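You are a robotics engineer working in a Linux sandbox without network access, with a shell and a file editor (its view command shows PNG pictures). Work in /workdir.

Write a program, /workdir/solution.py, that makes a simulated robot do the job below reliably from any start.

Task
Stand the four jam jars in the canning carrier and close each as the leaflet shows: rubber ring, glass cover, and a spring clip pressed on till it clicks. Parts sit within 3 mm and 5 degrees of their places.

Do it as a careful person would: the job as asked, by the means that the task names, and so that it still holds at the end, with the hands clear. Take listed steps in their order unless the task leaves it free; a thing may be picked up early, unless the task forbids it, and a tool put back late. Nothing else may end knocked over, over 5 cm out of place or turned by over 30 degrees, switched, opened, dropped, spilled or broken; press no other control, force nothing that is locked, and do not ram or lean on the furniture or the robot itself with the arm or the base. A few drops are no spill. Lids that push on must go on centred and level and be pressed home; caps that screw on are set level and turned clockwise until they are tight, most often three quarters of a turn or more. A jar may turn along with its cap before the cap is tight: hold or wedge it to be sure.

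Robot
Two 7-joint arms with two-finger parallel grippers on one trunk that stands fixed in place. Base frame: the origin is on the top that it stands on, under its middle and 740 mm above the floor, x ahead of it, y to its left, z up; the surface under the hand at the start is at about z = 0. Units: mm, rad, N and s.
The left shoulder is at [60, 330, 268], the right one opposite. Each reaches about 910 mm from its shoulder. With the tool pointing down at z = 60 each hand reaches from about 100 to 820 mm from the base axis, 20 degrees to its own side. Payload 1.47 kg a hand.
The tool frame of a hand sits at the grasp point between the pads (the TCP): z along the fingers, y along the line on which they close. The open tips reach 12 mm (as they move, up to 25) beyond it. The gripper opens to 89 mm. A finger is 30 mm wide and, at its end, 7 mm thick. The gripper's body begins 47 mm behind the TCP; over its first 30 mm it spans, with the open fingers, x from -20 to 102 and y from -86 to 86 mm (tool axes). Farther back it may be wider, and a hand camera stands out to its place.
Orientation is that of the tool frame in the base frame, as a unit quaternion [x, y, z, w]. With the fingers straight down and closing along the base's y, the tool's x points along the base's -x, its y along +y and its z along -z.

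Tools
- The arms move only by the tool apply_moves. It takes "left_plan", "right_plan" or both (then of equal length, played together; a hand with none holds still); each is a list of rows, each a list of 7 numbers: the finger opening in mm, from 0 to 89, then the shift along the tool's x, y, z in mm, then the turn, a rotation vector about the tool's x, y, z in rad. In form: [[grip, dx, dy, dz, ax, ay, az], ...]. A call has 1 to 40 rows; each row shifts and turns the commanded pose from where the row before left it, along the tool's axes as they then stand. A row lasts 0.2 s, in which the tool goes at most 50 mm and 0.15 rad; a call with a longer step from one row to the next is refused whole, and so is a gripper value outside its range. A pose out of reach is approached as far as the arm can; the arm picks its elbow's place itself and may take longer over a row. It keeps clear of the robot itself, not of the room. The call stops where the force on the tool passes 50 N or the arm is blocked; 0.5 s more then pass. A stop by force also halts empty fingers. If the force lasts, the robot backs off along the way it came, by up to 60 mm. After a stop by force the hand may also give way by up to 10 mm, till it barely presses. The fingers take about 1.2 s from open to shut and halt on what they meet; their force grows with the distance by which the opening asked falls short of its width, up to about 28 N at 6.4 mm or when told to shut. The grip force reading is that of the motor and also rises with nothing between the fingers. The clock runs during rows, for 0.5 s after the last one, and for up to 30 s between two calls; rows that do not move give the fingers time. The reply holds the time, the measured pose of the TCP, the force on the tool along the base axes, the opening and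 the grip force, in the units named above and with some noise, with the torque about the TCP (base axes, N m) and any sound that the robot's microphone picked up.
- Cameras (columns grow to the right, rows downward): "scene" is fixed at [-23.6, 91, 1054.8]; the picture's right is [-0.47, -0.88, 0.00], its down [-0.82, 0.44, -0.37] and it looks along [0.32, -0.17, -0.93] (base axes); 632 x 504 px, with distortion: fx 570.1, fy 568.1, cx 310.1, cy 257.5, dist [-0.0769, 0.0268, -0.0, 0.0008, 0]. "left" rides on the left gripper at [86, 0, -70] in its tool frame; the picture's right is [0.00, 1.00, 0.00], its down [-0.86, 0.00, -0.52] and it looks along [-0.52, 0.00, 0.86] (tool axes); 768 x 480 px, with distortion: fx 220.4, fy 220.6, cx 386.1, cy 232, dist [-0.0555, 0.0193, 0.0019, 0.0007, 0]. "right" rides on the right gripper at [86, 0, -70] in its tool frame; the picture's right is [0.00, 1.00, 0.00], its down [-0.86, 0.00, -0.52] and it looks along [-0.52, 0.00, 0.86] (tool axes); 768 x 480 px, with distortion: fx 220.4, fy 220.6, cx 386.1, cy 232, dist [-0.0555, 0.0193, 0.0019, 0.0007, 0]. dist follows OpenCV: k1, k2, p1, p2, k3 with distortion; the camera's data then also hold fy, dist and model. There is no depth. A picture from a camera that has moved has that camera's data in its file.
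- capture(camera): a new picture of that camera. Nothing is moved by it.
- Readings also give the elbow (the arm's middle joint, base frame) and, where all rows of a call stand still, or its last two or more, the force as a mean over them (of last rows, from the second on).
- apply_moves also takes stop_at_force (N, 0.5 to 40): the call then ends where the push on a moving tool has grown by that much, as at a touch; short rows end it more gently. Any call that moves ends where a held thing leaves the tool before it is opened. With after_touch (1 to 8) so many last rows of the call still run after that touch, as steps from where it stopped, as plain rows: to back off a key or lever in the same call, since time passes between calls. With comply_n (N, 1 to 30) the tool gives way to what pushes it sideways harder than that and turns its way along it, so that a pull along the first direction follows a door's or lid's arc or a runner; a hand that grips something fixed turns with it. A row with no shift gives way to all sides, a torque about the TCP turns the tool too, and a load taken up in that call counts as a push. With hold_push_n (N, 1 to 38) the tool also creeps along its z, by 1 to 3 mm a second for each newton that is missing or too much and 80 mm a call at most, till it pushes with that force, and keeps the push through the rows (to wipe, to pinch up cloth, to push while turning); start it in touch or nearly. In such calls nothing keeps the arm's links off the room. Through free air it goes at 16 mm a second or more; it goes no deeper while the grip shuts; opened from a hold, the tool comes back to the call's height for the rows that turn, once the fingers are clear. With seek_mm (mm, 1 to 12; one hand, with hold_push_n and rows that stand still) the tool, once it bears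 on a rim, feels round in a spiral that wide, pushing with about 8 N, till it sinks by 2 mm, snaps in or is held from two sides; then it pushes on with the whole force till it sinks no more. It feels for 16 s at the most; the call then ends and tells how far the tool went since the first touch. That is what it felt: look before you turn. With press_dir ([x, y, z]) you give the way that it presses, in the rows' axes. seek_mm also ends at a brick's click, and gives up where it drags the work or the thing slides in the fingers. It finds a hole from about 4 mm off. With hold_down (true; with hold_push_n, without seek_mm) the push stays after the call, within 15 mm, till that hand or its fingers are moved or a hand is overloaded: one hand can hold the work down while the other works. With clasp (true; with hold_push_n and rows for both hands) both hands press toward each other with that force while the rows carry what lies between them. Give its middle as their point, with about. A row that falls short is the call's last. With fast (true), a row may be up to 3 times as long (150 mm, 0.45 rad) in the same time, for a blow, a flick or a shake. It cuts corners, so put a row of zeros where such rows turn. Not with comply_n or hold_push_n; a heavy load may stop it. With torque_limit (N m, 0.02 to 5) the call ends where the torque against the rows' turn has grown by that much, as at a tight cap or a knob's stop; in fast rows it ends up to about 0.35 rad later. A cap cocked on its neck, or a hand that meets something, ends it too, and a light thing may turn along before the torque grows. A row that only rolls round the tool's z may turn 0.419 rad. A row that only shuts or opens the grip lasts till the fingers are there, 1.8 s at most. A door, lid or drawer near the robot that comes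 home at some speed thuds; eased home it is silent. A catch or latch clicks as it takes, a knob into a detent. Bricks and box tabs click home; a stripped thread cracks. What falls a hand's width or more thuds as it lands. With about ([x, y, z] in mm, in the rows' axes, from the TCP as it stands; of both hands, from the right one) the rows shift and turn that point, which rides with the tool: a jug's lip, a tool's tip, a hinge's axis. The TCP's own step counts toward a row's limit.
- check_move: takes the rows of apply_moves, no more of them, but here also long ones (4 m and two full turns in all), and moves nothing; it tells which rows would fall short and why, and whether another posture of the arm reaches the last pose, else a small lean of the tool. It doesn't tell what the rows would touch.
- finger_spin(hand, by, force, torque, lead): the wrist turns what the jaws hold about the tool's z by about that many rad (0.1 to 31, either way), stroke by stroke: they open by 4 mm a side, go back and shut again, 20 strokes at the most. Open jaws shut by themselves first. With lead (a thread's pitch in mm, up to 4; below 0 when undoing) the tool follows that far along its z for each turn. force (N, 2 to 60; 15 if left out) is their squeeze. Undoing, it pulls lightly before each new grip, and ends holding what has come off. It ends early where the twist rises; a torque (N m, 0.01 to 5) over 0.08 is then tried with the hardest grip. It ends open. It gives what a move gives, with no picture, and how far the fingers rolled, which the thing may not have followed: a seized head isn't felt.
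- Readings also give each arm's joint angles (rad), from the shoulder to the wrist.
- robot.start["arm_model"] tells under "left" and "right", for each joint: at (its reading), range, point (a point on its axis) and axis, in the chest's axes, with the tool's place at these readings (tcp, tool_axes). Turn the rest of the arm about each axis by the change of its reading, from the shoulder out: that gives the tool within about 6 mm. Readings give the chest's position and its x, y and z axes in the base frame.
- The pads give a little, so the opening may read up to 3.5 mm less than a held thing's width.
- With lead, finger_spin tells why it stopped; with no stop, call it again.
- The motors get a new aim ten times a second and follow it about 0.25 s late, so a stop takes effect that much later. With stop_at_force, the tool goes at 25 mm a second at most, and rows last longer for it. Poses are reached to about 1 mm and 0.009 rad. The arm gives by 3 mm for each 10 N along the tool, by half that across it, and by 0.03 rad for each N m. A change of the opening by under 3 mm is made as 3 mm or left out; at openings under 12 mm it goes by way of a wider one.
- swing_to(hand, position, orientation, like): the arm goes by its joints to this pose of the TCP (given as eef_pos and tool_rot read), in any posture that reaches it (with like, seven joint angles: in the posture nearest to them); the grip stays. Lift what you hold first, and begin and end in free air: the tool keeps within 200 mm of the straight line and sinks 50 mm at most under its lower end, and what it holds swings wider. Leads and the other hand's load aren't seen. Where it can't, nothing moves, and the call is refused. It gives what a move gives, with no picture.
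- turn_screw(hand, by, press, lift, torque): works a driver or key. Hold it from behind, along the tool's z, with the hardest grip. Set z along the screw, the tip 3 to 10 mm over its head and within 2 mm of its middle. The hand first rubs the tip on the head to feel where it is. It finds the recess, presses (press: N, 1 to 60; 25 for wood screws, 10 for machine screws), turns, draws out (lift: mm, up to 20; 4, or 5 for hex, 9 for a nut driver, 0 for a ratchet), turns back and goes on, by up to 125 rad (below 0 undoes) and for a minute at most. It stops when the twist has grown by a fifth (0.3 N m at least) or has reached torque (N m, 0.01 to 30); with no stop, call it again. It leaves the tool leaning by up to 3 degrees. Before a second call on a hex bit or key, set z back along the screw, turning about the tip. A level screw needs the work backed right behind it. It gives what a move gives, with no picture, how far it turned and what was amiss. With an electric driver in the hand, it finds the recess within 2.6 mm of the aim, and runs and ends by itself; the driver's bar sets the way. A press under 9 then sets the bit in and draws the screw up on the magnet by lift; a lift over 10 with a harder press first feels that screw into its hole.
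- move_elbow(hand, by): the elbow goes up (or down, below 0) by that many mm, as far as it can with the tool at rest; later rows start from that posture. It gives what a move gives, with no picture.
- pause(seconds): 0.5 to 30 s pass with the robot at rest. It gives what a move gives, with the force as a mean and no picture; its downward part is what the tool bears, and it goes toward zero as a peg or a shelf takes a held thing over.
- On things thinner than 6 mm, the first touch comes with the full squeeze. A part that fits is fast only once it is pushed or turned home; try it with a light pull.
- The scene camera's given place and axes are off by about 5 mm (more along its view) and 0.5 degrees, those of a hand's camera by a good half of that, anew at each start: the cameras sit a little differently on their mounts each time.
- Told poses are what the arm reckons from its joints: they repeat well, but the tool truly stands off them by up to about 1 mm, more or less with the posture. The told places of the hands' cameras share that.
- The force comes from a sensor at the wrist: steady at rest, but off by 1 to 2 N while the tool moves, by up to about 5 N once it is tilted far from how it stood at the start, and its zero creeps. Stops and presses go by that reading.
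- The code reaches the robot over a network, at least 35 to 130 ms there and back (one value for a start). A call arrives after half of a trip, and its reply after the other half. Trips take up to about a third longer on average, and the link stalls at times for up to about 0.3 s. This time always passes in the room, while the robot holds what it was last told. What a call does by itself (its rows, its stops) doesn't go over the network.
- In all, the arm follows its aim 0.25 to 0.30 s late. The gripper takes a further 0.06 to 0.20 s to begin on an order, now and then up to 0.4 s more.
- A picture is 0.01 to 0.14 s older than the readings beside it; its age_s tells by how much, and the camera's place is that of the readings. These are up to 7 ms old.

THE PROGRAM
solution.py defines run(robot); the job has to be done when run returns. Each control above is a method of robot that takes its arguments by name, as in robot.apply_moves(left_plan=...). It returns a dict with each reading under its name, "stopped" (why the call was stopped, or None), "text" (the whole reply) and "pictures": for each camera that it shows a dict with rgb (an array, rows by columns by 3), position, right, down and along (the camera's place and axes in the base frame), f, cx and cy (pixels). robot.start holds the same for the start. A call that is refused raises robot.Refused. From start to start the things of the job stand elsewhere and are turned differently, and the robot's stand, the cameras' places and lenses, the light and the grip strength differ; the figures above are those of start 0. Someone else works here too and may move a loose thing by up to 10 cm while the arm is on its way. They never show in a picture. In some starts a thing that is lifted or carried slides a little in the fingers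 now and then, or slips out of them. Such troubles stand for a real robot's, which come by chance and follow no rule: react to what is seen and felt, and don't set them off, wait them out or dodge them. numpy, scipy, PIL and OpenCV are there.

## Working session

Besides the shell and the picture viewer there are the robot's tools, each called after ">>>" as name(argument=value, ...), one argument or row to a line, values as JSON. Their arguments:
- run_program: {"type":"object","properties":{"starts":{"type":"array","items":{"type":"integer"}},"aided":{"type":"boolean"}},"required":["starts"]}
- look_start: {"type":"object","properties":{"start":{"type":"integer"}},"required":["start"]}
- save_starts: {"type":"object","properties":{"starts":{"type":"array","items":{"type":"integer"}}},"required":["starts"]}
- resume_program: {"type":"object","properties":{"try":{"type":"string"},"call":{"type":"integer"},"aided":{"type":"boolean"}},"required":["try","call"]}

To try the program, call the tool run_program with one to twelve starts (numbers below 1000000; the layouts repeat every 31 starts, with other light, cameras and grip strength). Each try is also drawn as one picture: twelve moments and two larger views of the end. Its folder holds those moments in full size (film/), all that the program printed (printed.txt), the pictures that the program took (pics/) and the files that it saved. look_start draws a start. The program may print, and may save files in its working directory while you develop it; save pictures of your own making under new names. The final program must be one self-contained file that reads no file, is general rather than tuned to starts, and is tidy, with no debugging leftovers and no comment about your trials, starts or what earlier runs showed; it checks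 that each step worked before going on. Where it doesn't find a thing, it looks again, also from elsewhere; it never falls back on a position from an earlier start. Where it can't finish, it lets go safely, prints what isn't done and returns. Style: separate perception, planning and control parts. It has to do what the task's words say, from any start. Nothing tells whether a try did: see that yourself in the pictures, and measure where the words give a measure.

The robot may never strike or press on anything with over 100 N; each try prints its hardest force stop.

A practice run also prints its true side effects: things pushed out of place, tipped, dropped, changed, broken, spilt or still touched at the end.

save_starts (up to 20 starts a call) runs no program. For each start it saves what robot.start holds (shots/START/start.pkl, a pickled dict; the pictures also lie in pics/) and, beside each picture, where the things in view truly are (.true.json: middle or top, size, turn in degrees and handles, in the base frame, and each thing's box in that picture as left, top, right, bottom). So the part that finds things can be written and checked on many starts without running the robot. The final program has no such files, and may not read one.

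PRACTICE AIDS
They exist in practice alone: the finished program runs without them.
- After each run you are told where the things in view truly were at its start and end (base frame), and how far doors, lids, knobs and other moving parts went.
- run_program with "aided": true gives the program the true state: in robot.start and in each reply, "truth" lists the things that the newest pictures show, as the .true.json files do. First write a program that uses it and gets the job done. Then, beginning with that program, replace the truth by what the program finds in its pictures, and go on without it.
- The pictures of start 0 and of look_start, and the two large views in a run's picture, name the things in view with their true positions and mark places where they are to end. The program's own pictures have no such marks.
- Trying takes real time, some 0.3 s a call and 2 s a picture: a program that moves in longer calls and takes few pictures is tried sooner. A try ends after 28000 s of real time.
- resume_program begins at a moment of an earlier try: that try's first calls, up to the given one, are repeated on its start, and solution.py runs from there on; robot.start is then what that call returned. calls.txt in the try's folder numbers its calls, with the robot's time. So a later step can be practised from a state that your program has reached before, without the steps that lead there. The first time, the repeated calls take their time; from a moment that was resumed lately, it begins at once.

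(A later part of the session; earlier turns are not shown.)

>>> run_program(
  starts=[300,301,302,303,304,305,306,307],
  aided=true,
)

```text
start 300: the program ran to its end; ended at 2157 s after 1552 calls; force stops 0; side effects: none; picture: runs/040_start300/film.png
truly, at the start (base frame, mm): canning carrier middle [271.0, -4.0, 33.0], turned -18.0 degrees; fresh jam jar middle [434.0, 203.0, 38.0], turned 29.0 degrees; rubber sealing ring middle [287.0, -264.0, 17.0], turned -98.0 degrees; glass cover middle [440.0, 429.0, 6.0], turned -9.0 degrees; fresh jam jar middle [534.0, 249.0, 38.0], turned -76.0 degrees; rubber sealing ring middle [288.0, -344.0, 17.0], turned -90.0 degrees; glass cover middle [230.0, 165.0, 6.0], turned 2.0 degrees; fresh jam jar middle [527.0, 140.0, 38.0], turned 112.0 degrees; rubber sealing ring middle [370.0, -255.0, 17.0], turned -90.0 degrees; glass cover middle [298.0, 284.0, 6.0], turned -86.0 degrees; fresh jam jar middle [494.0, -206.0, 38.0], turned -159.0 degrees; rubber sealing ring middle [370.0, -330.0, 17.0], turned -86.0 degrees; glass cover middle [215.0, 326.0, 6.0], turned -164.0 degrees; spring clip middle [492.0, -507.0, 7.0], turned 83.0 degrees; spring clip middle [500.0, -342.0, 7.0], turned -164.0 degrees; spring clip middle [303.0, -448.0, 7.0], turned -17.0 degrees
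truly, at the end (base frame, mm): canning carrier middle [272.0, -4.0, 33.0], turned -18.0 degrees; fresh jam jar middle [326.0, 23.0, 43.0], turned -5.0 degrees; rubber sealing ring middle [218.0, -27.0, 75.0], turned 162.0 degrees; glass cover middle [217.0, -32.0, 82.0], turned -86.0 degrees; fresh jam jar middle [216.0, -32.0, 43.0], turned -122.0 degrees; rubber sealing ring middle [245.0, 54.0, 75.0], turned 162.0 degrees; glass cover middle [244.0, 50.0, 82.0], turned -15.0 degrees; fresh jam jar middle [299.0, -57.0, 43.0], turned 153.0 degrees; rubber sealing ring middle [301.0, -52.0, 75.0], turned 161.0 degrees; glass cover middle [299.0, -56.0, 82.0], turned -135.0 degrees; fresh jam jar middle [244.0, 50.0, 43.0], turned -87.0 degrees; rubber sealing ring middle [328.0, 28.0, 75.0], turned 162.0 degrees; glass cover middle [326.0, 22.0, 82.0], turned 178.0 degrees; spring clip middle [326.0, 23.0, 82.0], turned 162.0 degrees; spring clip middle [244.0, 50.0, 82.0], turned -18.0 degrees; spring clip middle [216.0, -32.0, 82.0], turned -18.0 degrees
Not done, because no clip was found that can be brought to its place. Not in place: 1 of the clips.

start 301: the program ran to its end; ended at 5198 s after 3018 calls; force stops 0; side effects: lt clip on the floor; picture: runs/040_start301/film.png
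truly, at the start (base frame, mm): canning carrier middle [165.0, -156.0, 33.0], turned 169.0 degrees; fresh jam jar middle [355.0, -181.0, 38.0], turned -14.0 degrees; rubber sealing ring middle [280.0, -455.0, 17.0], turned -90.0 degrees; glass cover middle [446.0, 168.0, 6.0], turned -96.0 degrees; fresh jam jar middle [212.0, 108.0, 38.0], turned -60.0 degrees; rubber sealing ring middle [285.0, -534.0, 17.0], turned -92.0 degrees; glass cover middle [531.0, -38.0, 6.0], turned 58.0 degrees; fresh jam jar middle [483.0, -140.0, 38.0], turned 73.0 degrees; rubber sealing ring middle [370.0, -455.0, 17.0], turned -90.0 degrees; glass cover middle [542.0, -372.0, 6.0], turned -67.0 degrees; fresh jam jar middle [440.0, -51.0, 38.0], turned -6.0 degrees; rubber sealing ring middle [370.0, -545.0, 17.0], turned -90.0 degrees; glass cover middle [374.0, 49.0, 6.0], turned -100.0 degrees; spring clip middle [85.0, -505.0, 7.0], turned 4.0 degrees; spring clip middle [210.0, -763.0, 7.0], turned 24.0 degrees; spring clip middle [193.0, -597.0, 7.0], turned -38.0 degrees
truly, at the end (base frame, mm): canning carrier middle [165.0, -155.0, 33.0], turned 170.0 degrees; fresh jam jar middle [130.0, -104.0, 43.0], turned 23.0 degrees; rubber sealing ring middle [129.0, -109.0, 75.0], turned -10.0 degrees; glass cover middle [114.0, -189.0, 82.0], turned 93.0 degrees; fresh jam jar middle [114.0, -190.0, 43.0], turned 18.0 degrees; glass cover middle [130.0, -104.0, 82.0], turned 63.0 degrees; fresh jam jar middle [200.0, -204.0, 43.0], turned 169.0 degrees; rubber sealing ring middle [215.0, -126.0, 75.0], turned -10.0 degrees; glass cover middle [201.0, -205.0, 82.0], turned 28.0 degrees; fresh jam jar middle [216.0, -121.0, 43.0], turned -29.0 degrees; glass cover middle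 [216.0, -121.0, 82.0], turned -110.0 degrees; spring clip middle [216.0, -121.0, 82.0], turned 170.0 degrees; spring clip middle [130.0, -104.0, 82.0], turned -10.0 degrees; spring clip middle [200.0, -204.0, 82.0], turned 170.0 degrees
Not done, because no clip was found that can be brought to its place. Not in place: 1 of the clips.

start 302: the program ran to its end; ended at 3755 s after 2401 calls; force stops 0; side effects: none; picture: runs/040_start302/film.png
truly, at the start (base frame, mm): canning carrier middle [167.0, 156.0, 33.0], turned 92.0 degrees; fresh jam jar middle [293.0, 494.0, 38.0], turned -104.0 degrees; rubber sealing ring middle [289.0, -58.0, 17.0], turned -94.0 degrees; glass cover middle [458.0, 172.0, 6.0], turned 101.0 degrees; fresh jam jar middle [314.0, 329.0, 38.0], turned -169.0 degrees; rubber sealing ring middle [285.0, -142.0, 17.0], turned -90.0 degrees; glass cover middle [162.0, 608.0, 6.0], turned -79.0 degrees; fresh jam jar middle [404.0, 352.0, 38.0], turned 106.0 degrees; rubber sealing ring middle [370.0, -55.0, 17.0], turned -90.0 degrees; glass cover middle [569.0, 111.0, 6.0], turned -177.0 degrees; fresh jam jar middle [509.0, 415.0, 38.0], turned 43.0 degrees; rubber sealing ring middle [370.0, -145.0, 17.0], turned -90.0 degrees; glass cover middle [486.0, 530.0, 6.0], turned 87.0 degrees; spring clip middle [94.0, -84.0, 7.0], turned -7.0 degrees; spring clip middle [441.0, -281.0, 7.0], turned -13.0 degrees; spring clip middle [524.0, 27.0, 7.0], turned -83.0 degrees
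truly, at the end (base frame, mm): canning carrier middle [167.0, 156.0, 33.0], turned 92.0 degrees; fresh jam jar middle [122.0, 197.0, 43.0], turned -132.0 degrees; rubber sealing ring middle [130.0, 111.0, 75.0], turned 92.0 degrees; glass cover middle [123.0, 111.0, 82.0], turned 74.0 degrees; fresh jam jar middle [211.0, 114.0, 43.0], turned 120.0 degrees; rubber sealing ring middle [127.0, 197.0, 75.0], turned 92.0 degrees; glass cover middle [210.0, 114.0, 82.0], turned 165.0 degrees; fresh jam jar middle [125.0, 111.0, 43.0], turned 63.0 degrees; rubber sealing ring middle [216.0, 114.0, 75.0], turned 93.0 degrees; glass cover middle [210.0, 201.0, 82.0], turned -174.0 degrees; fresh jam jar middle [210.0, 201.0, 43.0], turned 103.0 degrees; glass cover middle [122.0, 198.0, 82.0], turned 42.0 degrees; spring clip middle [210.0, 201.0, 82.0], turned 92.0 degrees; spring clip middle [125.0, 111.0, 82.0], turned -88.0 degrees; spring clip middle [211.0, 114.0, 82.0], turned -87.0 degrees; spring clip middle [122.0, 197.0, 82.0], turned -88.0 degrees

start 303: the program ran to its end; ended at 2774 s after 1852 calls; force stops 0; side effects: none; picture: runs/040_start303/film.png
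truly, at the start (base frame, mm): canning carrier middle [222.0, 49.0, 33.0], turned 93.0 degrees; fresh jam jar middle [264.0, 527.0, 38.0], turned 71.0 degrees; rubber sealing ring middle [284.0, -162.0, 17.0], turned -86.0 degrees; glass cover middle [544.0, 210.0, 6.0], turned -102.0 degrees; fresh jam jar middle [326.0, 427.0, 38.0], turned 162.0 degrees; rubber sealing ring middle [280.0, -245.0, 17.0], turned -90.0 degrees; glass cover middle [200.0, 324.0, 6.0], turned -85.0 degrees; fresh jam jar middle [545.0, 343.0, 38.0], turned -176.0 degrees; rubber sealing ring middle [370.0, -166.0, 17.0], turned -91.0 degrees; glass cover middle [497.0, 89.0, 6.0], turned -33.0 degrees; fresh jam jar middle [403.0, 224.0, 38.0], turned -133.0 degrees; rubber sealing ring middle [370.0, -245.0, 17.0], turned -90.0 degrees; glass cover middle [330.0, 333.0, 6.0], turned -120.0 degrees; spring clip middle [514.0, -188.0, 7.0], turned 160.0 degrees; spring clip middle [521.0, -321.0, 7.0], turned -130.0 degrees; spring clip middle [442.0, -366.0, 7.0], turned 91.0 degrees
truly, at the end (base frame, mm): canning carrier middle [222.0, 50.0, 33.0], turned 93.0 degrees; fresh jam jar middle [181.0, 3.0, 43.0], turned -46.0 degrees; rubber sealing ring middle [258.0, 93.0, 75.0], turned -87.0 degrees; glass cover middle [180.0, 3.0, 82.0], turned -120.0 degrees; fresh jam jar middle [267.0, 8.0, 43.0], turned 15.0 degrees; rubber sealing ring middle [173.0, 89.0, 75.0], turned -87.0 degrees; glass cover middle [178.0, 89.0, 82.0], turned 134.0 degrees; fresh jam jar middle [263.0, 93.0, 43.0], turned 146.0 degrees; rubber sealing ring middle [262.0, 7.0, 75.0], turned -87.0 degrees; glass cover middle [267.0, 7.0, 82.0], turned -46.0 degrees; fresh jam jar middle [177.0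, 89.0, 43.0], turned 110.0 degrees; rubber sealing ring middle [176.0, 3.0, 75.0], turned -87.0 degrees; glass cover middle [263.0, 93.0, 82.0], turned -166.0 degrees; spring clip middle [267.0, 8.0, 82.0], turned -88.0 degrees; spring clip middle [263.0, 93.0, 82.0], turned -88.0 degrees; spring clip middle [177.0, 89.0, 82.0], turned -87.0 degrees

start 304: the program ran to its end; ended at 2968 s after 2084 calls; force stops 0; side effects: lt seal is still touched; picture: runs/040_start304/film.png
truly, at the start (base frame, mm): canning carrier middle [269.0, -36.0, 33.0], turned -5.0 degrees; fresh jam jar middle [129.0, 211.0, 38.0], turned 28.0 degrees; rubber sealing ring middle [280.0, -255.0, 17.0], turned -90.0 degrees; glass cover middle [514.0, 39.0, 6.0], turned 76.0 degrees; fresh jam jar middle [237.0, 182.0, 38.0], turned -179.0 degrees; rubber sealing ring middle [280.0, -345.0, 17.0], turned -90.0 degrees; glass cover middle [540.0, 303.0, 6.0], turned -149.0 degrees; fresh jam jar middle [373.0, 145.0, 38.0], turned 13.0 degrees; rubber sealing ring middle [370.0, -255.0, 17.0], turned -90.0 degrees; glass cover middle [485.0, -68.0, 6.0], turned -62.0 degrees; fresh jam jar middle [504.0, 175.0, 38.0], turned 81.0 degrees; rubber sealing ring middle [370.0, -332.0, 17.0], turned -90.0 degrees; glass cover middle [350.0, 463.0, 6.0], turned 147.0 degrees; spring clip middle [200.0, -514.0, 7.0], turned 130.0 degrees; spring clip middle [211.0, -428.0, 7.0], turned -150.0 degrees; spring clip middle [363.0, -456.0, 7.0], turned 33.0 degrees
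truly, at the end (base frame, mm): canning carrier middle [269.0, -36.0, 33.0], turned -5.0 degrees; fresh jam jar middle [307.0, -83.0, 43.0], turned 98.0 degrees; rubber sealing ring middle [230.0, 6.0, 75.0], turned -5.0 degrees; glass cover middle [453.0, 83.0, 6.0], turned -41.0 degrees; fresh jam jar middle [231.0, 11.0, 43.0], turned 144.0 degrees; rubber sealing ring middle [314.0, -1.0, 75.0], turned -6.0 degrees; glass cover middle [222.0, -76.0, 82.0], turned 161.0 degrees; fresh jam jar middle [314.0, 4.0, 43.0], turned -9.0 degrees; rubber sealing ring middle [221.0, -81.0, 75.0], turned -5.0 degrees; glass cover middle [314.0, 4.0, 82.0], turned -67.0 degrees; fresh jam jar middle [222.0, -76.0, 43.0], turned 30.0 degrees; rubber sealing ring middle [202.0, 103.0, 593.0], turned -13.0 degrees; glass cover middle [232.0, 10.0, 82.0], turned 68.0 degrees; spring clip middle [460.0, 362.0, 19.0], turned 90.0 degrees; spring clip middle [314.0, 4.0, 82.0], turned -5.0 degrees; spring clip middle [231.0, 11.0, 82.0], turned -5.0 degrees
Not done, because the ring is not where it was seen. Not in place: 1 of the rings, 1 of the covers, 1 of the clips.

start 305: the program ran to its end; ended at 3022 s after 1956 calls; force stops 0; side effects: none; picture: runs/040_start305/film.png
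truly, at the start (base frame, mm): canning carrier middle [253.0, 141.0, 33.0], turned 148.0 degrees; fresh jam jar middle [124.0, 461.0, 38.0], turned -42.0 degrees; rubber sealing ring middle [279.0, -66.0, 17.0], turned -88.0 degrees; glass cover middle [500.0, 220.0, 6.0], turned 58.0 degrees; fresh jam jar middle [318.0, 604.0, 38.0], turned 96.0 degrees; rubber sealing ring middle [280.0, -145.0, 17.0], turned -90.0 degrees; glass cover middle [173.0, 588.0, 6.0], turned 126.0 degrees; fresh jam jar middle [363.0, 444.0, 38.0], turned -35.0 degrees; rubber sealing ring middle [370.0, -55.0, 17.0], turned -90.0 degrees; glass cover middle [251.0, 380.0, 6.0], turned -111.0 degrees; fresh jam jar middle [481.0, 103.0, 38.0], turned 36.0 degrees; rubber sealing ring middle [370.0, -145.0, 17.0], turned -90.0 degrees; glass cover middle [499.0, 382.0, 6.0], turned 26.0 degrees; spring clip middle [464.0, 12.0, 7.0], turned -124.0 degrees; spring clip middle [425.0, -282.0, 7.0], turned 59.0 degrees; spring clip middle [133.0, -55.0, 7.0], turned 23.0 degrees
truly, at the end (base frame, mm): canning carrier middle [253.0, 141.0, 33.0], turned 147.0 degrees; fresh jam jar middle [240.0, 199.0, 43.0], turned -135.0 degrees; rubber sealing ring middle [309.0, 149.0, 75.0], turned -32.0 degrees; glass cover middle [311.0, 154.0, 82.0], turned 115.0 degrees; fresh jam jar middle [311.0, 153.0, 43.0], turned 23.0 degrees; rubber sealing ring middle [264.0, 77.0, 75.0], turned -33.0 degrees; glass cover middle [240.0, 198.0, 82.0], turned -13.0 degrees; fresh jam jar middle [267.0, 81.0, 43.0], turned -38.0 degrees; rubber sealing ring middle [237.0, 195.0, 75.0], turned -34.0 degrees; glass cover middle [194.0, 130.0, 82.0], turned -114.0 degrees; fresh jam jar middle [194.0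, 129.0, 43.0], turned 3.0 degrees; rubber sealing ring middle [192.0, 126.0, 75.0], turned -32.0 degrees; glass cover middle [268.0, 81.0, 82.0], turned -51.0 degrees; spring clip middle [194.0, 129.0, 82.0], turned 147.0 degrees; spring clip middle [267.0, 81.0, 82.0], turned 147.0 degrees; spring clip middle [240.0, 199.0, 82.0], turned 147.0 degrees

start 306: the program ran to its end; ended at 5541 s after 3158 calls; force stops 0; side effects: none; picture: runs/040_start306/film.png
truly, at the start (base frame, mm): canning carrier middle [190.0, -19.0, 33.0], turned 86.0 degrees; fresh jam jar middle [569.0, 363.0, 38.0], turned -126.0 degrees; rubber sealing ring middle [285.0, -206.0, 17.0], turned -96.0 degrees; glass cover middle [205.0, 177.0, 6.0], turned -80.0 degrees; fresh jam jar middle [414.0, 309.0, 38.0], turned -125.0 degrees; rubber sealing ring middle [290.0, -285.0, 17.0], turned -91.0 degrees; glass cover middle [308.0, 285.0, 6.0], turned 6.0 degrees; fresh jam jar middle [383.0, 89.0, 38.0], turned -157.0 degrees; rubber sealing ring middle [370.0, -205.0, 17.0], turned -90.0 degrees; glass cover middle [570.0, 256.0, 6.0], turned 97.0 degrees; fresh jam jar middle [514.0, 130.0, 38.0], turned 142.0 degrees; rubber sealing ring middle [370.0, -295.0, 17.0], turned -90.0 degrees; glass cover middle [177.0, 338.0, 6.0], turned 91.0 degrees; spring clip middle [274.0, -488.0, 7.0], turned 150.0 degrees; spring clip middle [387.0, -498.0, 7.0], turned -96.0 degrees; spring clip middle [490.0, -336.0, 7.0], turned 127.0 degrees
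truly, at the end (base frame, mm): canning carrier middle [190.0, -19.0, 33.0], turned 86.0 degrees; fresh jam jar middle [144.0, -60.0, 43.0], turned 154.0 degrees; rubber sealing ring middle [148.0, -61.0, 75.0], turned 86.0 degrees; glass cover middle [230.0, -64.0, 82.0], turned -114.0 degrees; fresh jam jar middle [236.0, 19.0, 43.0], turned 171.0 degrees; rubber sealing ring middle [235.0, -65.0, 75.0], turned 87.0 degrees; glass cover middle [143.0, -61.0, 82.0], turned -34.0 degrees; fresh jam jar middle [230.0, -64.0, 43.0], turned 93.0 degrees; rubber sealing ring middle [155.0, 25.0, 75.0], turned 87.0 degrees; glass cover middle [150.0, 26.0, 82.0], turned -40.0 degrees; fresh jam jar middle [150.0, 26.0, 43.0], turned 30.0 degrees; rubber sealing ring middle [240.0, 18.0, 75.0], turned 86.0 degrees; glass cover middle [235.0, 19.0, 82.0], turned -52.0 degrees; spring clip middle [187.0, -74.0, 24.0], turned 77.0 degrees; spring clip middle [230.0, -64.0, 82.0], turned -94.0 degrees; spring clip middle [144.0, -60.0, 82.0], turned -94.0 degrees
Not done, because no clip was found that can be brought to its place. Not in place: 1 of the clips.

start 307: the program ran to its end; ended at 3899 s after 2372 calls; force stops 0; side effects: none; picture: runs/040_start307/film.png
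truly, at the start (base frame, mm): canning carrier middle [331.0, 40.0, 33.0], turned -179.0 degrees; fresh jam jar middle [265.0, 487.0, 38.0], turned 145.0 degrees; rubber sealing ring middle [279.0, -157.0, 17.0], turned -88.0 degrees; glass cover middle [174.0, 199.0, 6.0], turned -30.0 degrees; fresh jam jar middle [529.0, 197.0, 38.0], turned -42.0 degrees; rubber sealing ring middle [285.0, -244.0, 17.0], turned -94.0 degrees; glass cover middle [444.0, 426.0, 6.0], turned -116.0 degrees; fresh jam jar middle [457.0, 327.0, 38.0], turned 54.0 degrees; rubber sealing ring middle [370.0, -155.0, 17.0], turned -90.0 degrees; glass cover middle [375.0, 206.0, 6.0], turned 0.0 degrees; fresh jam jar middle [280.0, 233.0, 38.0], turned -36.0 degrees; rubber sealing ring middle [370.0, -245.0, 17.0], turned -90.0 degrees; glass cover middle [300.0, 348.0, 6.0], turned 66.0 degrees; spring clip middle [106.0, -42.0, 7.0], turned -165.0 degrees; spring clip middle [193.0, -423.0, 7.0], turned -1.0 degrees; spring clip middle [503.0, 100.0, 7.0], turned 98.0 degrees
truly, at the end (base frame, mm): canning carrier middle [331.0, 40.0, 33.0], turned -179.0 degrees; fresh jam jar middle [373.0, 84.0, 43.0], turned 72.0 degrees; rubber sealing ring middle [287.0, 86.0, 75.0], turned -179.0 degrees; glass cover middle [373.0, 82.0, 82.0], turned -56.0 degrees; fresh jam jar middle [287.0, 82.0, 43.0], turned -130.0 degrees; rubber sealing ring middle [289.0, 0.0, 75.0], turned -179.0 degrees; glass cover middle [289.0, -4.0, 82.0], turned -175.0 degrees; fresh jam jar middle [289.0, -4.0, 43.0], turned -6.0 degrees; rubber sealing ring middle [374.0, 88.0, 75.0], turned -179.0 degrees; glass cover middle [376.0, -2.0, 82.0], turned 50.0 degrees; fresh jam jar middle [375.0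, -1.0, 43.0], turned -140.0 degrees; rubber sealing ring middle [375.0, 4.0, 75.0], turned -179.0 degrees; glass cover middle [286.0, 81.0, 82.0], turned 22.0 degrees; spring clip middle [375.0, -1.0, 82.0], turned -179.0 degrees; spring clip middle [373.0, 84.0, 82.0], turned 1.0 degrees; spring clip middle [289.0, -4.0, 82.0], turned -179.0 degrees
```

```bash
cd /workdir; for s in 300 301 304 306; do echo "== $s"; grep -n "DROP\|STRAY\|cloud\|upper\|RESCUE\|TROUBLE\|Trace\|Error\|END\|NOMOVE" runs/040_start$s/log.txt | cut -c1-150; done
```

```text
== 300
1192:DROP rim True clip [195.47, 64.18, 108.0] carrier [271.47, -3.19] -18.47
1196:TROUBLE a clip slipped out (dropped)
1496:TROUBLE a clip slipped out of the fingers
1618:TROUBLE a clip slipped out of the fingers
1715:DROP leaf True clip [614.61, -45.22, 75.0] carrier [270.0, -3.87] -18.39
1719:TROUBLE a clip slipped out (dropped)
2058:DROP rim True clip [276.9, 90.16, 108.0] carrier [270.5, -4.41] -18.53
2062:TROUBLE a clip slipped out (dropped)
2204:   cloud 0.17000000178813934 [299.54, 66.28, 42.51]
2205:STRAY clip 279 8 cpu 25.25 [302.18, 69.63, 24.5] lean 166.66 truth ([299.0, 67.0, 24.0], 180)
2206:RESCUE left w 14 lean 16.67 cost 0.25 cpu 8.62
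2469:NOMOVE [('clip', [148.0, 34.0])]
2511:NOMOVE [('clip', [147.0, 34.0])]
2512:RESCUE left w 10.5 lean 0.0 cost 7.1 cpu 2.26
2573:NOMOVE [('clip', [149.0, 29.0])]
2574:RESCUE right w 3 lean 0.0 cost 9.49 cpu 2.45
2587:TROUBLE a clip slipped out of the fingers
2636:NOMOVE [('clip', [145.0, 23.0])]
2637:TROUBLE no clip was found that can be brought to its place
2640:END cpu 430.81
== 301
1099:DROP leaf True cover [603.84, -106.67, 75.0] carrier [165.34, -155.88] -11.02
1103:TROUBLE a cover slipped out (dropped)
1680:DROP rim True clip [257.83, -190.29, 108.0] carrier [163.89, -154.94] -10.19
1684:TROUBLE a clip slipped out (dropped)
1900:   cloud 0.17000000178813934 [229.53, -225.94, 34.61]
1901:STRAY clip 262 8 cpu 26.93 [239.85, -226.15, 19.26] lean 146.06 truth ([130.0, -104.0, 82.0], 0)
1902:RESCUE left w 3 lean 26.12 cost 2.61 cpu 8.88
2267:TROUBLE a clip slipped out of the fingers
2383:TROUBLE a clip slipped out of the fingers
2513:DROP rack True clip [357.65, -469.92, 55.0] carrier [163.57, -155.29] -9.66
2517:TROUBLE a clip slipped out (dropped)
2669:   cloud 0.17000000178813934 [88.26, -271.06, 42.94]
2670:STRAY clip 382 8 cpu 20.17 [89.46, -277.44, 25.62] lean 159.48 truth ([129.0, -104.0, 82.0], 0)
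2671:RESCUE none cpu 14.68
3039:NOMOVE []
3174:   cloud 0.17000000178813934 [61.59, -45.82, 118.31]
3175:STRAY clip 459 8 cpu 18.48 [44.88, -41.01, 112.0] lean 109.97 truth ([130.0, -104.0, 82.0], 0)
3176:RESCUE left w 14 lean 46.61 cost 1.88 cpu 12.97
3279:   cloud 0.17000000178813934 [94.32, -274.0, 39.9]
3280:STRAY clip 482 8 cpu 18.57 [80.48, -272.06, 27.77] lean 130.96 truth ([130.0, -104.0, 82.0], 0)
3281:RESCUE none cpu 10.5
3449:NOMOVE []
3462:   cloud 0.12999999523162842 [-0.45, 24.67, 59.86]
3463:STRAY clip 516 3 cpu 18.16 [1.0, 30.06, 77.5] lean 17.55 truth ([130.0, -104.0, 82.0], 0)
3464:RESCUE none cpu 15.28
3490:   cloud 0.2800000011920929 [369.74, -473.65, 17.35]
3494:   upper edge 0.38 [369.18, -453.75, 19.88]
3495:STRAY clip 524 8 cpu 26.4 [369.18, -453.75, 19.88] lean 73.11 truth ([370.0, -453.0, 19.0], 69)
3496:RESCUE right w 61 lean 2.11 cost 0.0 cpu 4.12
3635:DROP rim True clip [80.07, -111.51, 108.0] carrier [164.59, -155.26] -10.58
3639:TROUBLE a clip slipped out (dropped)
3772:   cloud 0.1599999964237213 [61.48, -260.91, 42.41]
3773:STRAY clip 578 8 cpu 20.01 none
3894:NOMOVE []
3966:   cloud 0.1599999964237213 [87.42, -270.14, 42.68]
3967:STRAY clip 623 8 cpu 21.34 none
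4065:NOMOVE []
4092:   cloud 0.25 [-43.68, -104.34, 36.76]
4093:STRAY clip 652 7 cpu 20.82 [-45.26, -102.26, 18.45] lean 171.88 truth ([-45.0, -99.0, 19.0], 180)
4094:RESCUE right w 61 lean 10.77 cost 0.11 cpu 13.97
4112:TROUBLE a clip slipped out of the fingers
4189:   cloud 0.1599999964237213 [87.41, -269.51, 42.22]
4190:STRAY clip 672 8 cpu 20.27 none
4265:NOMOVE []
4272:   cloud 0.12999999523162842 [-7.81, -21.48, 87.14]
4273:STRAY clip 692 1 cpu 17.43 [-8.3, -31.85, 102.45] lean 34.14 truth ([130.0, -104.0, 82.0], 0)
4274:RESCUE none cpu 14.59
4297:   cloud 0.20000000298023224 [-28.54, -5.73, 122.76]
4301:   upper edge 0.1 [-27.04, -15.84, 105.83]
4302:STRAY clip 699 7 cpu 26.58 [-28.4, -20.94, 112.23] lean 124.71 truth ([130.0, -104.0, 82.0], 0)
4303:RESCUE none cpu 10.54
4328:   cloud 0.05000000074505806 [169.61, 27.23, 105.14]
4329:STRAY clip 707 8 cpu 20.71 none
4342:   cloud 0.1899999976158142 [-35.54, -1.26, 116.3]
4346:   upper edge 0.1 [-37.09, -16.88, 107.4]
4347:STRAY clip 711 4 cpu 21.89 [-35.33, -17.05, 106.66] lean 121.41 truth ([130.0, -104.0, 82.0], 0)
4348:RESCUE none cpu 11.62
4418:   cloud 0.1599999964237213 [86.91, -269.3, 41.12]
4419:STRAY clip 731 8 cpu 19.48 none
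4489:NOMOVE []
4490:TROUBLE no clip was found that can be brought to its place
4494:END cpu 1190.59
== 304
666:DROP rim True ring [208.87, -108.52, 108.0] carrier [268.82, -34.66] -5.25
670:TROUBLE a ring slipped out (dropped)
1032:DROP rim True cover [191.39, -86.86, 108.0] carrier [270.08, -34.57] -5.34
1036:TROUBLE a cover slipped out (dropped)
1260:TROUBLE a cover lies upside down
1806:DROP leaf True clip [594.82, -118.86, 75.0] carrier [269.05, -34.97] -5.32
1810:TROUBLE a clip slipped out (dropped)
2173:DROP rim True clip [228.95, -133.31, 108.0] carrier [268.74, -34.44] -5.28
2177:TROUBLE a clip slipped out (dropped)
2260:TROUBLE the fingers missed a clip
2339:TROUBLE the fingers missed a clip
2537:TROUBLE the cover is not where it was seen
2668:TROUBLE the hand met something on its way down
2755:TROUBLE the hand met something on its way down
2847:TROUBLE the fingers missed a cover
2946:TROUBLE a cover slipped out of the fingers
3066:   cloud 0.3199999928474426 [319.51, -81.55, 88.51]
3067:STRAY cover 426 8 cpu 15.8 [318.02, -81.25, 82.7] lean 165.33 truth ([317.0, -82.0, 83.0], 12)
3068:RESCUE left w 55 lean 8.99 cost 0.07 cpu 7.09
3193:TROUBLE the ring is not where it was seen
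3338:   cloud -0.03999999910593033 [169.31, -163.33, 98.94]
3339:STRAY ring 476 8 cpu 17.84 none
3428:END cpu 573.33
== 306
1022:DROP leaf True cover [616.94, 40.63, 75.0] carrier [190.74, -19.4] 86.34
1026:TROUBLE a cover slipped out (dropped)
1360:DROP rim True clip [172.49, -114.08, 108.0] carrier [190.12, -19.81] 85.82
1364:TROUBLE a clip slipped out (dropped)
1544:   cloud 0.1899999976158142 [187.64, -75.26, 42.19]
1545:STRAY clip 185 8 cpu 27.35 [187.44, -74.26, 23.72] lean 176.85 truth ([187.0, -74.0, 24.0], 180)
1546:RESCUE none cpu 5.89
1923:TROUBLE a clip slipped out of the fingers
2038:   cloud 0.20000000298023224 [187.94, -74.88, 42.29]
2039:STRAY clip 266 8 cpu 21.36 [187.45, -73.55, 23.85] lean 175.6 truth ([187.0, -74.0, 24.0], 180)
2040:RESCUE none cpu 4.94
2349:DROP rim True clip [92.85, -17.04, 108.0] carrier [190.7, -19.76] 86.22
2353:TROUBLE a clip slipped out (dropped)
2484:   cloud 0.1899999976158142 [186.96, -75.16, 42.27]
2485:STRAY clip 345 8 cpu 23.76 [186.04, -78.51, 24.1] lean 169.16 truth ([187.0, -74.0, 24.0], 180)
2486:RESCUE none cpu 4.94
2650:NOMOVE [('clip', [79.0, -36.0])]
2766:   cloud 0.20000000298023224 [188.18, -74.98, 42.04]
2767:STRAY clip 399 8 cpu 18.98 [187.74, -73.59, 23.59] lean 175.47 truth ([187.0, -74.0, 24.0], 180)
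2768:RESCUE none cpu 3.67
2852:NOMOVE [('clip', [79.0, -36.0])]
2876:   cloud 0.15000000596046448 [40.12, 2.58, 92.94]
2880:   upper edge 0.05 [35.33, 19.08, 95.55]
2881:STRAY clip 425 7 cpu 30.3 [40.41, 18.6, 102.19] lean 59.99 truth ([79.0, -35.0, 10.0], 97)
2882:RESCUE none cpu 6.67
2910:   cloud -0.0 [559.18, -442.05, 110.57]
2911:STRAY clip 433 8 cpu 18.32 none
2939:   cloud 0.11999999731779099 [43.63, -60.28, 92.27]
2940:STRAY clip 441 8 cpu 18.17 [44.15, -44.67, 102.19] lean 57.58 truth ([79.0, -35.0, 10.0], 97)
2941:RESCUE left w 14 lean 4.61 cost 0.02 cpu 7.62
2960:RESCUE none cpu 5.76
3044:   cloud 0.20000000298023224 [188.05, -75.03, 42.35]
3045:STRAY clip 464 8 cpu 20.45 [187.68, -73.71, 23.9] lean 175.77 truth ([187.0, -74.0, 24.0], 180)
3046:RESCUE none cpu 4.5
3154:NOMOVE []
3170:   cloud 0.25999999046325684 [95.26, -40.3, 16.63]
3174:   upper edge 0.34 [77.56, -35.94, 9.55]
3175:STRAY clip 490 4 cpu 22.41 [77.56, -35.94, 9.55] lean 92.45 truth ([79.0, -35.0, 10.0], 97)
3176:RESCUE none cpu 5.67
3199:   cloud 0.27000001072883606 [94.96, -40.15, 11.35]
3203:   upper edge 0.33 [77.04, -36.02, 8.6]
3204:STRAY clip 497 7 cpu 27.04 [77.04, -36.02, 8.6] lean 88.82 truth ([79.0, -35.0, 10.0], 97)
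3205:RESCUE left w 3 lean 2.66 cost 10.05 cpu 5.75
3295:   cloud 0.18000000715255737 [187.74, -75.13, 42.56]
3296:STRAY clip 517 8 cpu 22.05 [186.55, -77.62, 24.27] lean 171.43 truth ([187.0, -74.0, 24.0], 180)
3297:RESCUE none cpu 5.28
3418:TROUBLE a clip slipped out of the fingers
3488:   cloud 0.1899999976158142 [187.77, -75.23, 41.99]
3489:STRAY clip 562 8 cpu 20.83 [187.2, -74.13, 23.53] lean 176.17 truth ([187.0, -74.0, 24.0], 180)
3490:RESCUE none cpu 4.93
3661:TROUBLE a clip slipped out of the fingers
3791:   cloud 0.17000000178813934 [185.73, -75.75, 42.78]
3792:STRAY clip 625 8 cpu 21.41 [185.51, -77.23, 24.34] lean 175.38 truth ([187.0, -74.0, 24.0], 180)
3793:RESCUE none cpu 4.44
4026:NOMOVE []
4092:   cloud 0.18000000715255737 [187.06, -75.51, 41.98]
4093:STRAY clip 676 8 cpu 21.26 [186.22, -78.29, 23.71] lean 170.96 truth ([187.0, -74.0, 24.0], 180)
4094:RESCUE none cpu 4.73
4150:NOMOVE []
4176:   cloud -0.0 [180.22, 1.65, 132.7]
4180:   upper edge 0.04 [164.17, 2.71, 128.02]
4181:STRAY clip 700 8 cpu 28.12 none
4206:   cloud 0.019999999552965164 [408.18, 429.35, 135.68]
4210:   upper edge 0.01 [409.43, 447.48, 124.7]
4211:STRAY clip 708 8 cpu 24.18 none
4236:   cloud 0.009999999776482582 [367.68, 154.43, 12.89]
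4240:   upper edge 0.06 [382.55, 156.26, -4.68]
4241:STRAY clip 716 8 cpu 30.44 none
4255:   cloud 0.17000000178813934 [18.35, 56.47, 70.45]
4256:STRAY clip 720 4 cpu 18.03 [28.34, 65.75, 57.95] lean 132.54 truth ([144.0, -60.0, 82.0], 0)
4257:RESCUE left w 61 lean 25.09 cost 0.57 cpu 13.4
4346:   cloud 0.18000000715255737 [186.62, -75.03, 41.98]
4347:STRAY clip 740 8 cpu 20.39 [186.1, -78.16, 23.76] lean 170.11 truth ([187.0, -74.0, 24.0], 180)
4348:RESCUE none cpu 4.47
4404:NOMOVE []
4427:   cloud 0.15000000596046448 [-16.17, 0.1, 115.59]
4431:   upper edge 0.1 [-12.51, 13.73, 103.53]
4432:STRAY clip 761 5 cpu 23.2 [-16.04, 15.19, 104.89] lean 125.33 truth ([144.0, -60.0, 82.0], 0)
4433:RESCUE none cpu 10.94
4458:   cloud 0.029999999329447746 [190.56, 121.21, 135.37]
4462:   upper edge 0.02 [185.55, 135.79, 126.73]
4463:STRAY clip 769 8 cpu 23.8 none
4491:   cloud 0.029999999329447746 [361.25, 429.77, 137.02]
4495:   upper edge 0.01 [360.07, 446.42, 127.54]
4496:STRAY clip 777 8 cpu 24.68 none
4521:   cloud 0.009999999776482582 [367.61, 155.07, 13.16]
4525:   upper edge 0.06 [382.54, 156.65, -4.78]
4526:STRAY clip 785 8 cpu 30.07 none
4592:   cloud 0.1899999976158142 [187.76, -75.08, 42.64]
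4593:STRAY clip 805 8 cpu 21.95 [186.42, -78.05, 24.43] lean 169.85 truth ([187.0, -74.0, 24.0], 180)
4594:RESCUE none cpu 4.86
4650:NOMOVE []
4651:TROUBLE no clip was found that can be brought to its place
4655:END cpu 1490.89
```

```bash
cd /workdir; sed -n '2173,3430p' runs/040_start304/log.txt | grep -v "^[0-9]* \(swing\|capture\|apply\)\|^      aim" | cut -c1-200 | head -120
```

```text
DROP rim True clip [228.95, -133.31, 108.0] carrier [268.74, -34.44] -5.28
LANDED [('g clip', [306, -153, 7], 40, 90), ('g clip', [314, 4, 82], -5, 0), ('g clip', [231, 11, 82], -5, 0)]
TROUBLE a clip slipped out (dropped)
    see  carrier s 0.42 d [0.1, -0.3, 0.0] [0.0, 0.1] err [-0.2, 1.2, -0.5] yaw -0
    see  carrier s 0.24 d [-0.2, -0.1, 0.0] [0.0, 0.1] err [-0.2, 1.3, -0.5] yaw -30
    see  carrier s 0.23 d [0.2, -0.3, 0.0] [0.0, -0.0] err [-0.4, 1.2, -0.5] yaw 30
    see  carrier s 0.42 d [0.1, -0.3, 0.0] [0.0, 0.1] err [-0.2, 1.2, -0.5] yaw -0
    see  carrier s 0.24 d [-0.2, -0.1, 0.0] [0.0, 0.1] err [-0.2, 1.3, -0.5] yaw -30
    see  carrier s 0.23 d [0.2, -0.3, 0.0] [0.0, -0.0] err [-0.4, 1.2, -0.5] yaw 30
    see  clip s 0.33 d [-2.4, 5.7, 0.0] [0.0, 5.4] err [-11.2, -87.8, -0.5] yaw 5
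STOCK True [('clipS', 303, -84, 63, 90)] carrier [268.76, -34.79] -5.2 leaflet [591.8, -58.72]
MOVE left clip [303.0, -84.0, 63.0] -> seat [309.0, -82.0, 63.0] tilt 0 w 21.6 cost 1.35 cpu 0.03
    see  clip s 0.29 d [-0.9, -1.0, 0.0] [0.0, -2.1] err [-12.2, -86.9, -0.5] yaw 3
GRASP False 8.6
TROUBLE the fingers missed a clip
    see  carrier s 0.36 d [-0.3, -0.1, 0.0] [0.0, -0.1] err [0.5, 1.1, -0.5] yaw -0
    see  carrier s 0.21 d [-0.2, 0.2, 0.0] [0.0, -0.2] err [0.5, 1.2, -0.5] yaw -30
    see  carrier s 0.21 d [0.0, -0.4, 0.0] [0.0, -0.2] err [0.4, 1.1, -0.5] yaw 30
    see  carrier s 0.36 d [0.7, 0.0, 0.0] [0.0, -0.1] err [0.5, 1.1, -0.5] yaw -0
    see  carrier s 0.21 d [0.3, -0.4, 0.0] [0.0, -0.1] err [0.3, 1.2, -0.5] yaw -30
    see  carrier s 0.21 d [0.4, 0.4, 0.0] [0.0, -0.1] err [0.3, 1.0, -0.5] yaw 30
    see  clip s 0.33 d [-6.8, 5.8, 0.0] [0.0, 0.1] err [-11.2, -92.3, -0.5] yaw -0
STOCK True [('clipS', 303, -88, 63, 85)] carrier [269.46, -34.86] -5.33 leaflet [591.8, -58.72]
MOVE left clip [303.0, -88.0, 63.0] -> seat [309.0, -82.0, 63.0] tilt 0 w 21.6 cost 0.38 cpu 0.04
    see  clip s 0.29 d [-1.2, -2.0, 0.0] [0.0, -0.9] err [-13.0, -90.9, -0.5] yaw -1
GRASP False 8.6
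TROUBLE the fingers missed a clip
    see  carrier s 0.36 d [0.2, -0.1, 0.0] [0.0, 0.0] err [0.6, 1.0, -0.5] yaw -0
    see  carrier s 0.2 d [-0.1, -0.2, 0.0] [0.0, 0.0] err [0.6, 1.0, -0.5] yaw -30
    see  carrier s 0.22 d [0.2, -0.1, 0.0] [0.0, -0.1] err [0.5, 0.9, -0.5] yaw 30
    see  carrier s 0.36 d [0.2, -0.1, 0.0] [0.0, 0.0] err [0.6, 1.0, -0.5] yaw -0
    see  carrier s 0.2 d [-0.1, -0.2, 0.0] [0.0, 0.0] err [0.6, 1.0, -0.5] yaw -30
    see  carrier s 0.22 d [0.2, -0.1, 0.0] [0.0, -0.1] err [0.5, 0.9, -0.5] yaw 30
    see  clip s 0.31 d [-4.6, 6.0, 0.0] [0.0, 0.2] err [-11.1, -90.2, -0.5] yaw -0
STOCK True [('clip', 306, -152, 0, -50)] carrier [269.59, -35.02] -5.33 leaflet [591.8, -58.72]
MOVE left clip [318.0, -166.0, 0.0] -> spot [445.0, 90.0, 0.0] tilt 0 w 61 cost 6.82 cpu 26.34
    see  clip s 0.51 d [0.2, 0.9, 0.0] [0.0, 0.1] err [0.8, 1.7, -0.0] yaw 0 tilt 90
    see  clip s 0.4 d [-0.1, 0.1, 0.0] [0.0, 0.3] err [0.7, 1.7, -0.0] yaw 0 tilt 90
    see  clip s 0.42 d [0.2, -0.1, 0.0] [0.0, -0.5] err [0.9, 1.6, -0.0] yaw -0 tilt 90
GRASP True 62.3
    hand clip s 0.33 d [-0.7, -0.1, -0.6] [-0.0, -0.0] err [-0.2, 1.2, -0.4] yaw -0 tilt 90
    wide clip s 0.35 d [-1.6, -0.1, -1.2] [-0.0, -0.0] err [-0.8, 1.9, -1.0] yaw -0 tilt 90
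    tip  clip s 0.36 d [-1.2, -0.1, -0.0] [-3.2, -0.0] err [-0.8, 1.9, -0.9] yaw -0 tilt 90
    hand clip s 0.33 d [-1.1, -0.1, -1.0] [0.0, 0.0] err [-1.1, 1.8, -1.4] yaw 0 tilt 90
    wide clip s 0.38 d [-2.7, 0.0, -2.3] [0.0, 0.0] err [-2.4, 2.7, -2.6] yaw 0 tilt 90
    tip  clip s 0.38 d [-1.7, -0.1, -0.6] [-2.8, 0.0] err [-1.9, 2.3, -1.9] yaw 0 tilt 90
HIGH clip -1.04
    see  clip s 0.53 d [4.0, 0.2, 0.0] [0.0, 0.2] err [0.5, 0.4, 0.0] yaw 0 tilt 90
MOVE left clip [449.0, 88.0, 0.0] -> spot [460.0, 360.0, 0.0] tilt 55 w 61 cost 1.88 cpu 3.52
    see  clip s 0.26 d [0.2, -0.4, 0.0] [0.0, -2.1] err [0.9, 0.5, -0.0] yaw -2 tilt 90
    see  clip s 0.47 d [-0.4, 0.4, 0.0] [0.0, 2.1] err [0.4, 0.6, -0.0] yaw 0 tilt 90
    see  clip s 0.55 d [-0.2, -0.8, 0.0] [0.0, 0.2] err [-0.2, -0.1, -0.0] yaw 0 tilt 90
GRASP True 61.6
    hand clip s 0.22 d [-0.7, -0.7, 2.0] [-0.0, -0.0] err [-0.6, 0.0, 2.3] yaw -1 tilt 90
    wide clip s 0.27 d [-0.8, -0.5, 3.6] [-0.0, -0.0] err [-0.6, 0.3, 3.9] yaw -1 tilt 90
    tip  clip s 0.26 d [-0.9, -0.5, 3.6] [0.2, -0.0] err [-0.7, 0.3, 3.9] yaw -1 tilt 90
    hand clip s 0.2 d [-0.8, -1.1, -1.7] [-0.0, -0.0] err [1.3, -1.6, 2.4] yaw 30 tilt 1
    wide clip s 0.22 d [-1.5, 0.4, 4.4] [-0.0, -0.0] err [7.3, -0.1, 3.1] yaw 30 tilt 1
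    tip  clip s 0.23 d [-2.5, 0.5, 3.1] [3.4, 0.0] err [7.1, -0.0, 3.6] yaw -2 tilt 1
HIGH clip 2.63
    see  clip s 0.4 d [-1.4, 2.1, 0.0] [0.0, -0.1] err [-0.4, 0.1, -0.5] yaw -0
MOVE left clip [459.0, 362.0, 0.0] -> seat [309.0, -82.0, 63.0] tilt 0 w 21.6 cost 0.22 cpu 0.03
    see  clip s 0.52 d [0.9, 0.2, 0.0] [0.0, 0.1] err [0.4, 0.3, -0.5] yaw 0
    see  clip s 0.47 d [0.0, -0.4, 0.0] [0.0, -0.7] err [0.4, -0.1, -0.5] yaw -1
    see  clip s 0.45 d [-0.2, -0.2, 0.0] [0.0, 0.5] err [0.2, -0.3, -0.5] yaw -0
GRASP True 20.9
    hand clip s 0.46 d [0.7, 0.1, 0.9] [-0.0, -0.0] err [0.6, -0.1, 0.8] yaw -1
    wide clip s 0.47 d [1.1, 0.1, 1.5] [-0.0, -0.0] err [1.1, -0.2, 1.4] yaw -1
    tip  clip s 0.47 d [1.9, 0.1, 1.2] [-1.7, -0.0] err [1.4, -0.1, 1.0] yaw -1
    hand clip s 0.45 d [-0.8, -0.1, -0.8] [-0.0, -0.0] err [1.1, 0.3, 0.1] yaw -0
    wide clip s 0.47 d [-2.3, 0.2, -2.9] [-0.0, -0.0] err [1.4, 1.8, -1.9] yaw -0
    tip  clip s 0.47 d [-2.1, 0.1, -2.8] [-0.1, 0.0] err [1.4, 1.6, -1.8] yaw -0
    see  carrier s 0.32 d [0.6, -0.4, 0.0] [0.0, 0.0] err [1.1, 0.5, -0.5] yaw -0
    see  cover s 0.02 d [2.4, -0.1, 0.0] [0.0, 0.0] err [-3.1, -84.6, -0.0]
TROUBLE the cover is not where it was seen
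    hand clip s 0.47 d [0.7, 0.0, 0.8] [0.0, 0.0] err [0.7, -0.1, 1.1] yaw -0
    wide clip s 0.48 d [1.0, 0.0, 1.3] [0.0, 0.0] err [1.1, -0.1, 1.6] yaw -0
    tip  clip s 0.48 d [1.4, 0.0, 1.0] [-0.8, 0.0] err [1.1, -0.1, 1.3] yaw -0
HIGH clip 0.68
    see  clip s 0.52 d [0.5, -0.1, 0.0] [0.0, -0.0] err [-0.3, -0.5, -0.5] yaw -0
    see  carrier s 0.38 d [0.5, -0.3, 0.0] [0.0, 0.0] err [0.6, 1.1, -0.5] yaw -0
    see  carrier s 0.21 d [-0.2, -0.4, 0.0] [0.0, 0.1] err [0.4, 1.1, -0.5] yaw -30
    see  carrier s 0.22 d [0.5, 0.0, 0.0] [0.0, -0.0] err [0.3, 1.1, -0.5] yaw 30
    see  carrier s 0.38 d [0.4, 0.6, 0.0] [0.0, 0.0] err [0.5, 1.0, -0.5] yaw -0
    see  carrier s 0.21 d [0.6, 0.1, 0.0] [0.0, 0.0] err [0.4, 1.0, -0.5] yaw -30
    see  carrier s 0.22 d [-0.2, 0.4, 0.0] [0.0, -0.0] err [0.4, 0.9, -0.5] yaw 30
    see  cover s 0.01 d [8.1, -3.4, 0.0] [0.0, 0.0] err [-1.0, -78.0, 0.0]
    see  clip s 0.43 d [-0.4, 1.2, 0.0] [0.0, -0.5] err [-0.1, 1.2, -0.5] yaw -0
    wide clip s 0.43 d [0.0, -0.0, -2.7] [0.0, -0.0] err [-0.1, 1.2, -0.2] yaw -0
    hand clip s 0.43 d [0.0, -0.0, 0.0] [0.0, -0.0] err [-0.1, 1.2, -0.2] yaw -0
    tip  clip s 0.44 d [-0.2, -1.2, 0.3] [0.6, 0.3] err [-0.1, 1.1, 0.1] yaw -0
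    see  clip s 0.02 d [-5.3, 2.6, 0.0] [0.0, -1.6] err [6.6, -3.0, -12.0] yaw -2
    wide clip s 0.06 d [8.7, -0.2, 8.7] [0.0, 0.9] err [-2.0, -2.3, -0.3] yaw -1
    hand clip s 0.08 d [0.1, -0.0, 0.2] [0.0, 0.1] err [-2.1, -2.3, -0.0] yaw -1
    tip  clip s 0.09 d [-0.3, -0.3, 0.2] [1.8, 0.3] err [-1.9, -2.2, 0.5] yaw -1
    see  clip s 0.43 d [-0.4, 1.1, 0.0] [0.0, -0.3] err [-0.1, 1.2, -0.5] yaw -0
    wide clip s 0.43 d [-0.0, 0.1, -2.7] [0.0, 0.0] err [-0.1, 1.3, -0.2] yaw -0
    hand clip s 0.43 d [0.0, -0.1, 0.2] [0.0, 0.0] err [-0.1, 1.2, -0.1] yaw -0
    tip  clip s 0.44 d [-0.2, -1.2, 0.2] [0.3, 0.3] err [-0.1, 1.1, 0.0] yaw -0
    see  clip s 0.33 d [1.1, -1.7, 0.0] [0.0, 0.0] err [-1.0, -1.6, -0.5] yaw 0
    wide clip s 0.35 d [0.2, 0.8, 6.9] [0.0, -0.2] err [-0.8, -0.8, 9.3] yaw -0
    hand clip s 0.35 d [0.0, -0.0, 0.3] [0.0, -0.0] err [-0.8, -0.8, 9.7] yaw -0
    tip  clip s 0.37 d [-0.6, 0.3, -0.1] [4.6, 0.2] err [0.0, -1.4, 9.2] yaw 0
EXAM CLIP [460.0, 362.0] -> CLIP [460.0, 363.0] z 0.0 lean 0.0
STOCK True [('cover', 379, -164, 0, 0), ('clipS', 460, 363, 0, 0)] carrier [269.56, -34.91] -5.33 leaflet [591.8, -58.72]
MOVE left cover [379.0, -164.0, 0.0] -> seat [309.0, -82.0, 76.0] tilt 0 w 55 cost 1.74 cpu 0.09
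    see  cover s 0.3 d [0.7, 1.3, 0.0] [0.0, 0.0] err [0.4, 0.6, 0.0]
    see  cover s 0.31 d [-0.3, -0.1, 0.0] [0.0, 0.0] err [0.3, 0.9, 0.0]
TROUBLE the hand met something on its way down
    see  clip s 0.44 d [-0.6, 0.1, 0.0] [0.0, -1.0] err [-0.2, 0.8, -0.5] yaw -0
    wide clip s 0.44 d [0.0, -0.1, -2.5] [0.0, 0.0] err [-0.2, 0.7, -0.0] yaw -0
    hand clip s 0.44 d [-0.0, 0.0, 0.0] [0.0, 0.0] err [-0.2, 0.7, -0.0] yaw -0
    tip  clip s 0.45 d [-0.3, -0.9, 0.3] [0.8, 0.2] err [-0.2, 0.9, 0.3] yaw -0
    see  clip s 0.02 d [-1.1, -3.6, 0.0] [0.0, -5.7] err [4.8, 2.4, -12.0] yaw -6
    wide clip s 0.06 d [6.6, 7.2, 8.1] [0.0, 4.7] err [-2.3, -2.6, -0.9] yaw -1
    hand clip s 0.09 d [0.1, 0.2, 0.1] [0.0, 0.3] err [-2.4, -2.7, -0.8] yaw -1
    tip  clip s 0.09 d [-0.2, -0.2, -0.1] [0.9, 0.3] err [-2.2, -2.5, -0.6] yaw -1
    see  clip s 0.44 d [-0.6, 0.1, 0.0] [0.0, -0.6] err [-0.2, 0.8, -0.5] yaw -1
    wide clip s 0.44 d [0.1, -0.1, -2.3] [0.0, 0.0] err [-0.1, 0.7, 0.2] yaw -1
    hand clip s 0.44 d [0.0, 0.0, 0.0] [0.0, 0.0] err [-0.1, 0.7, 0.2] yaw -1
```

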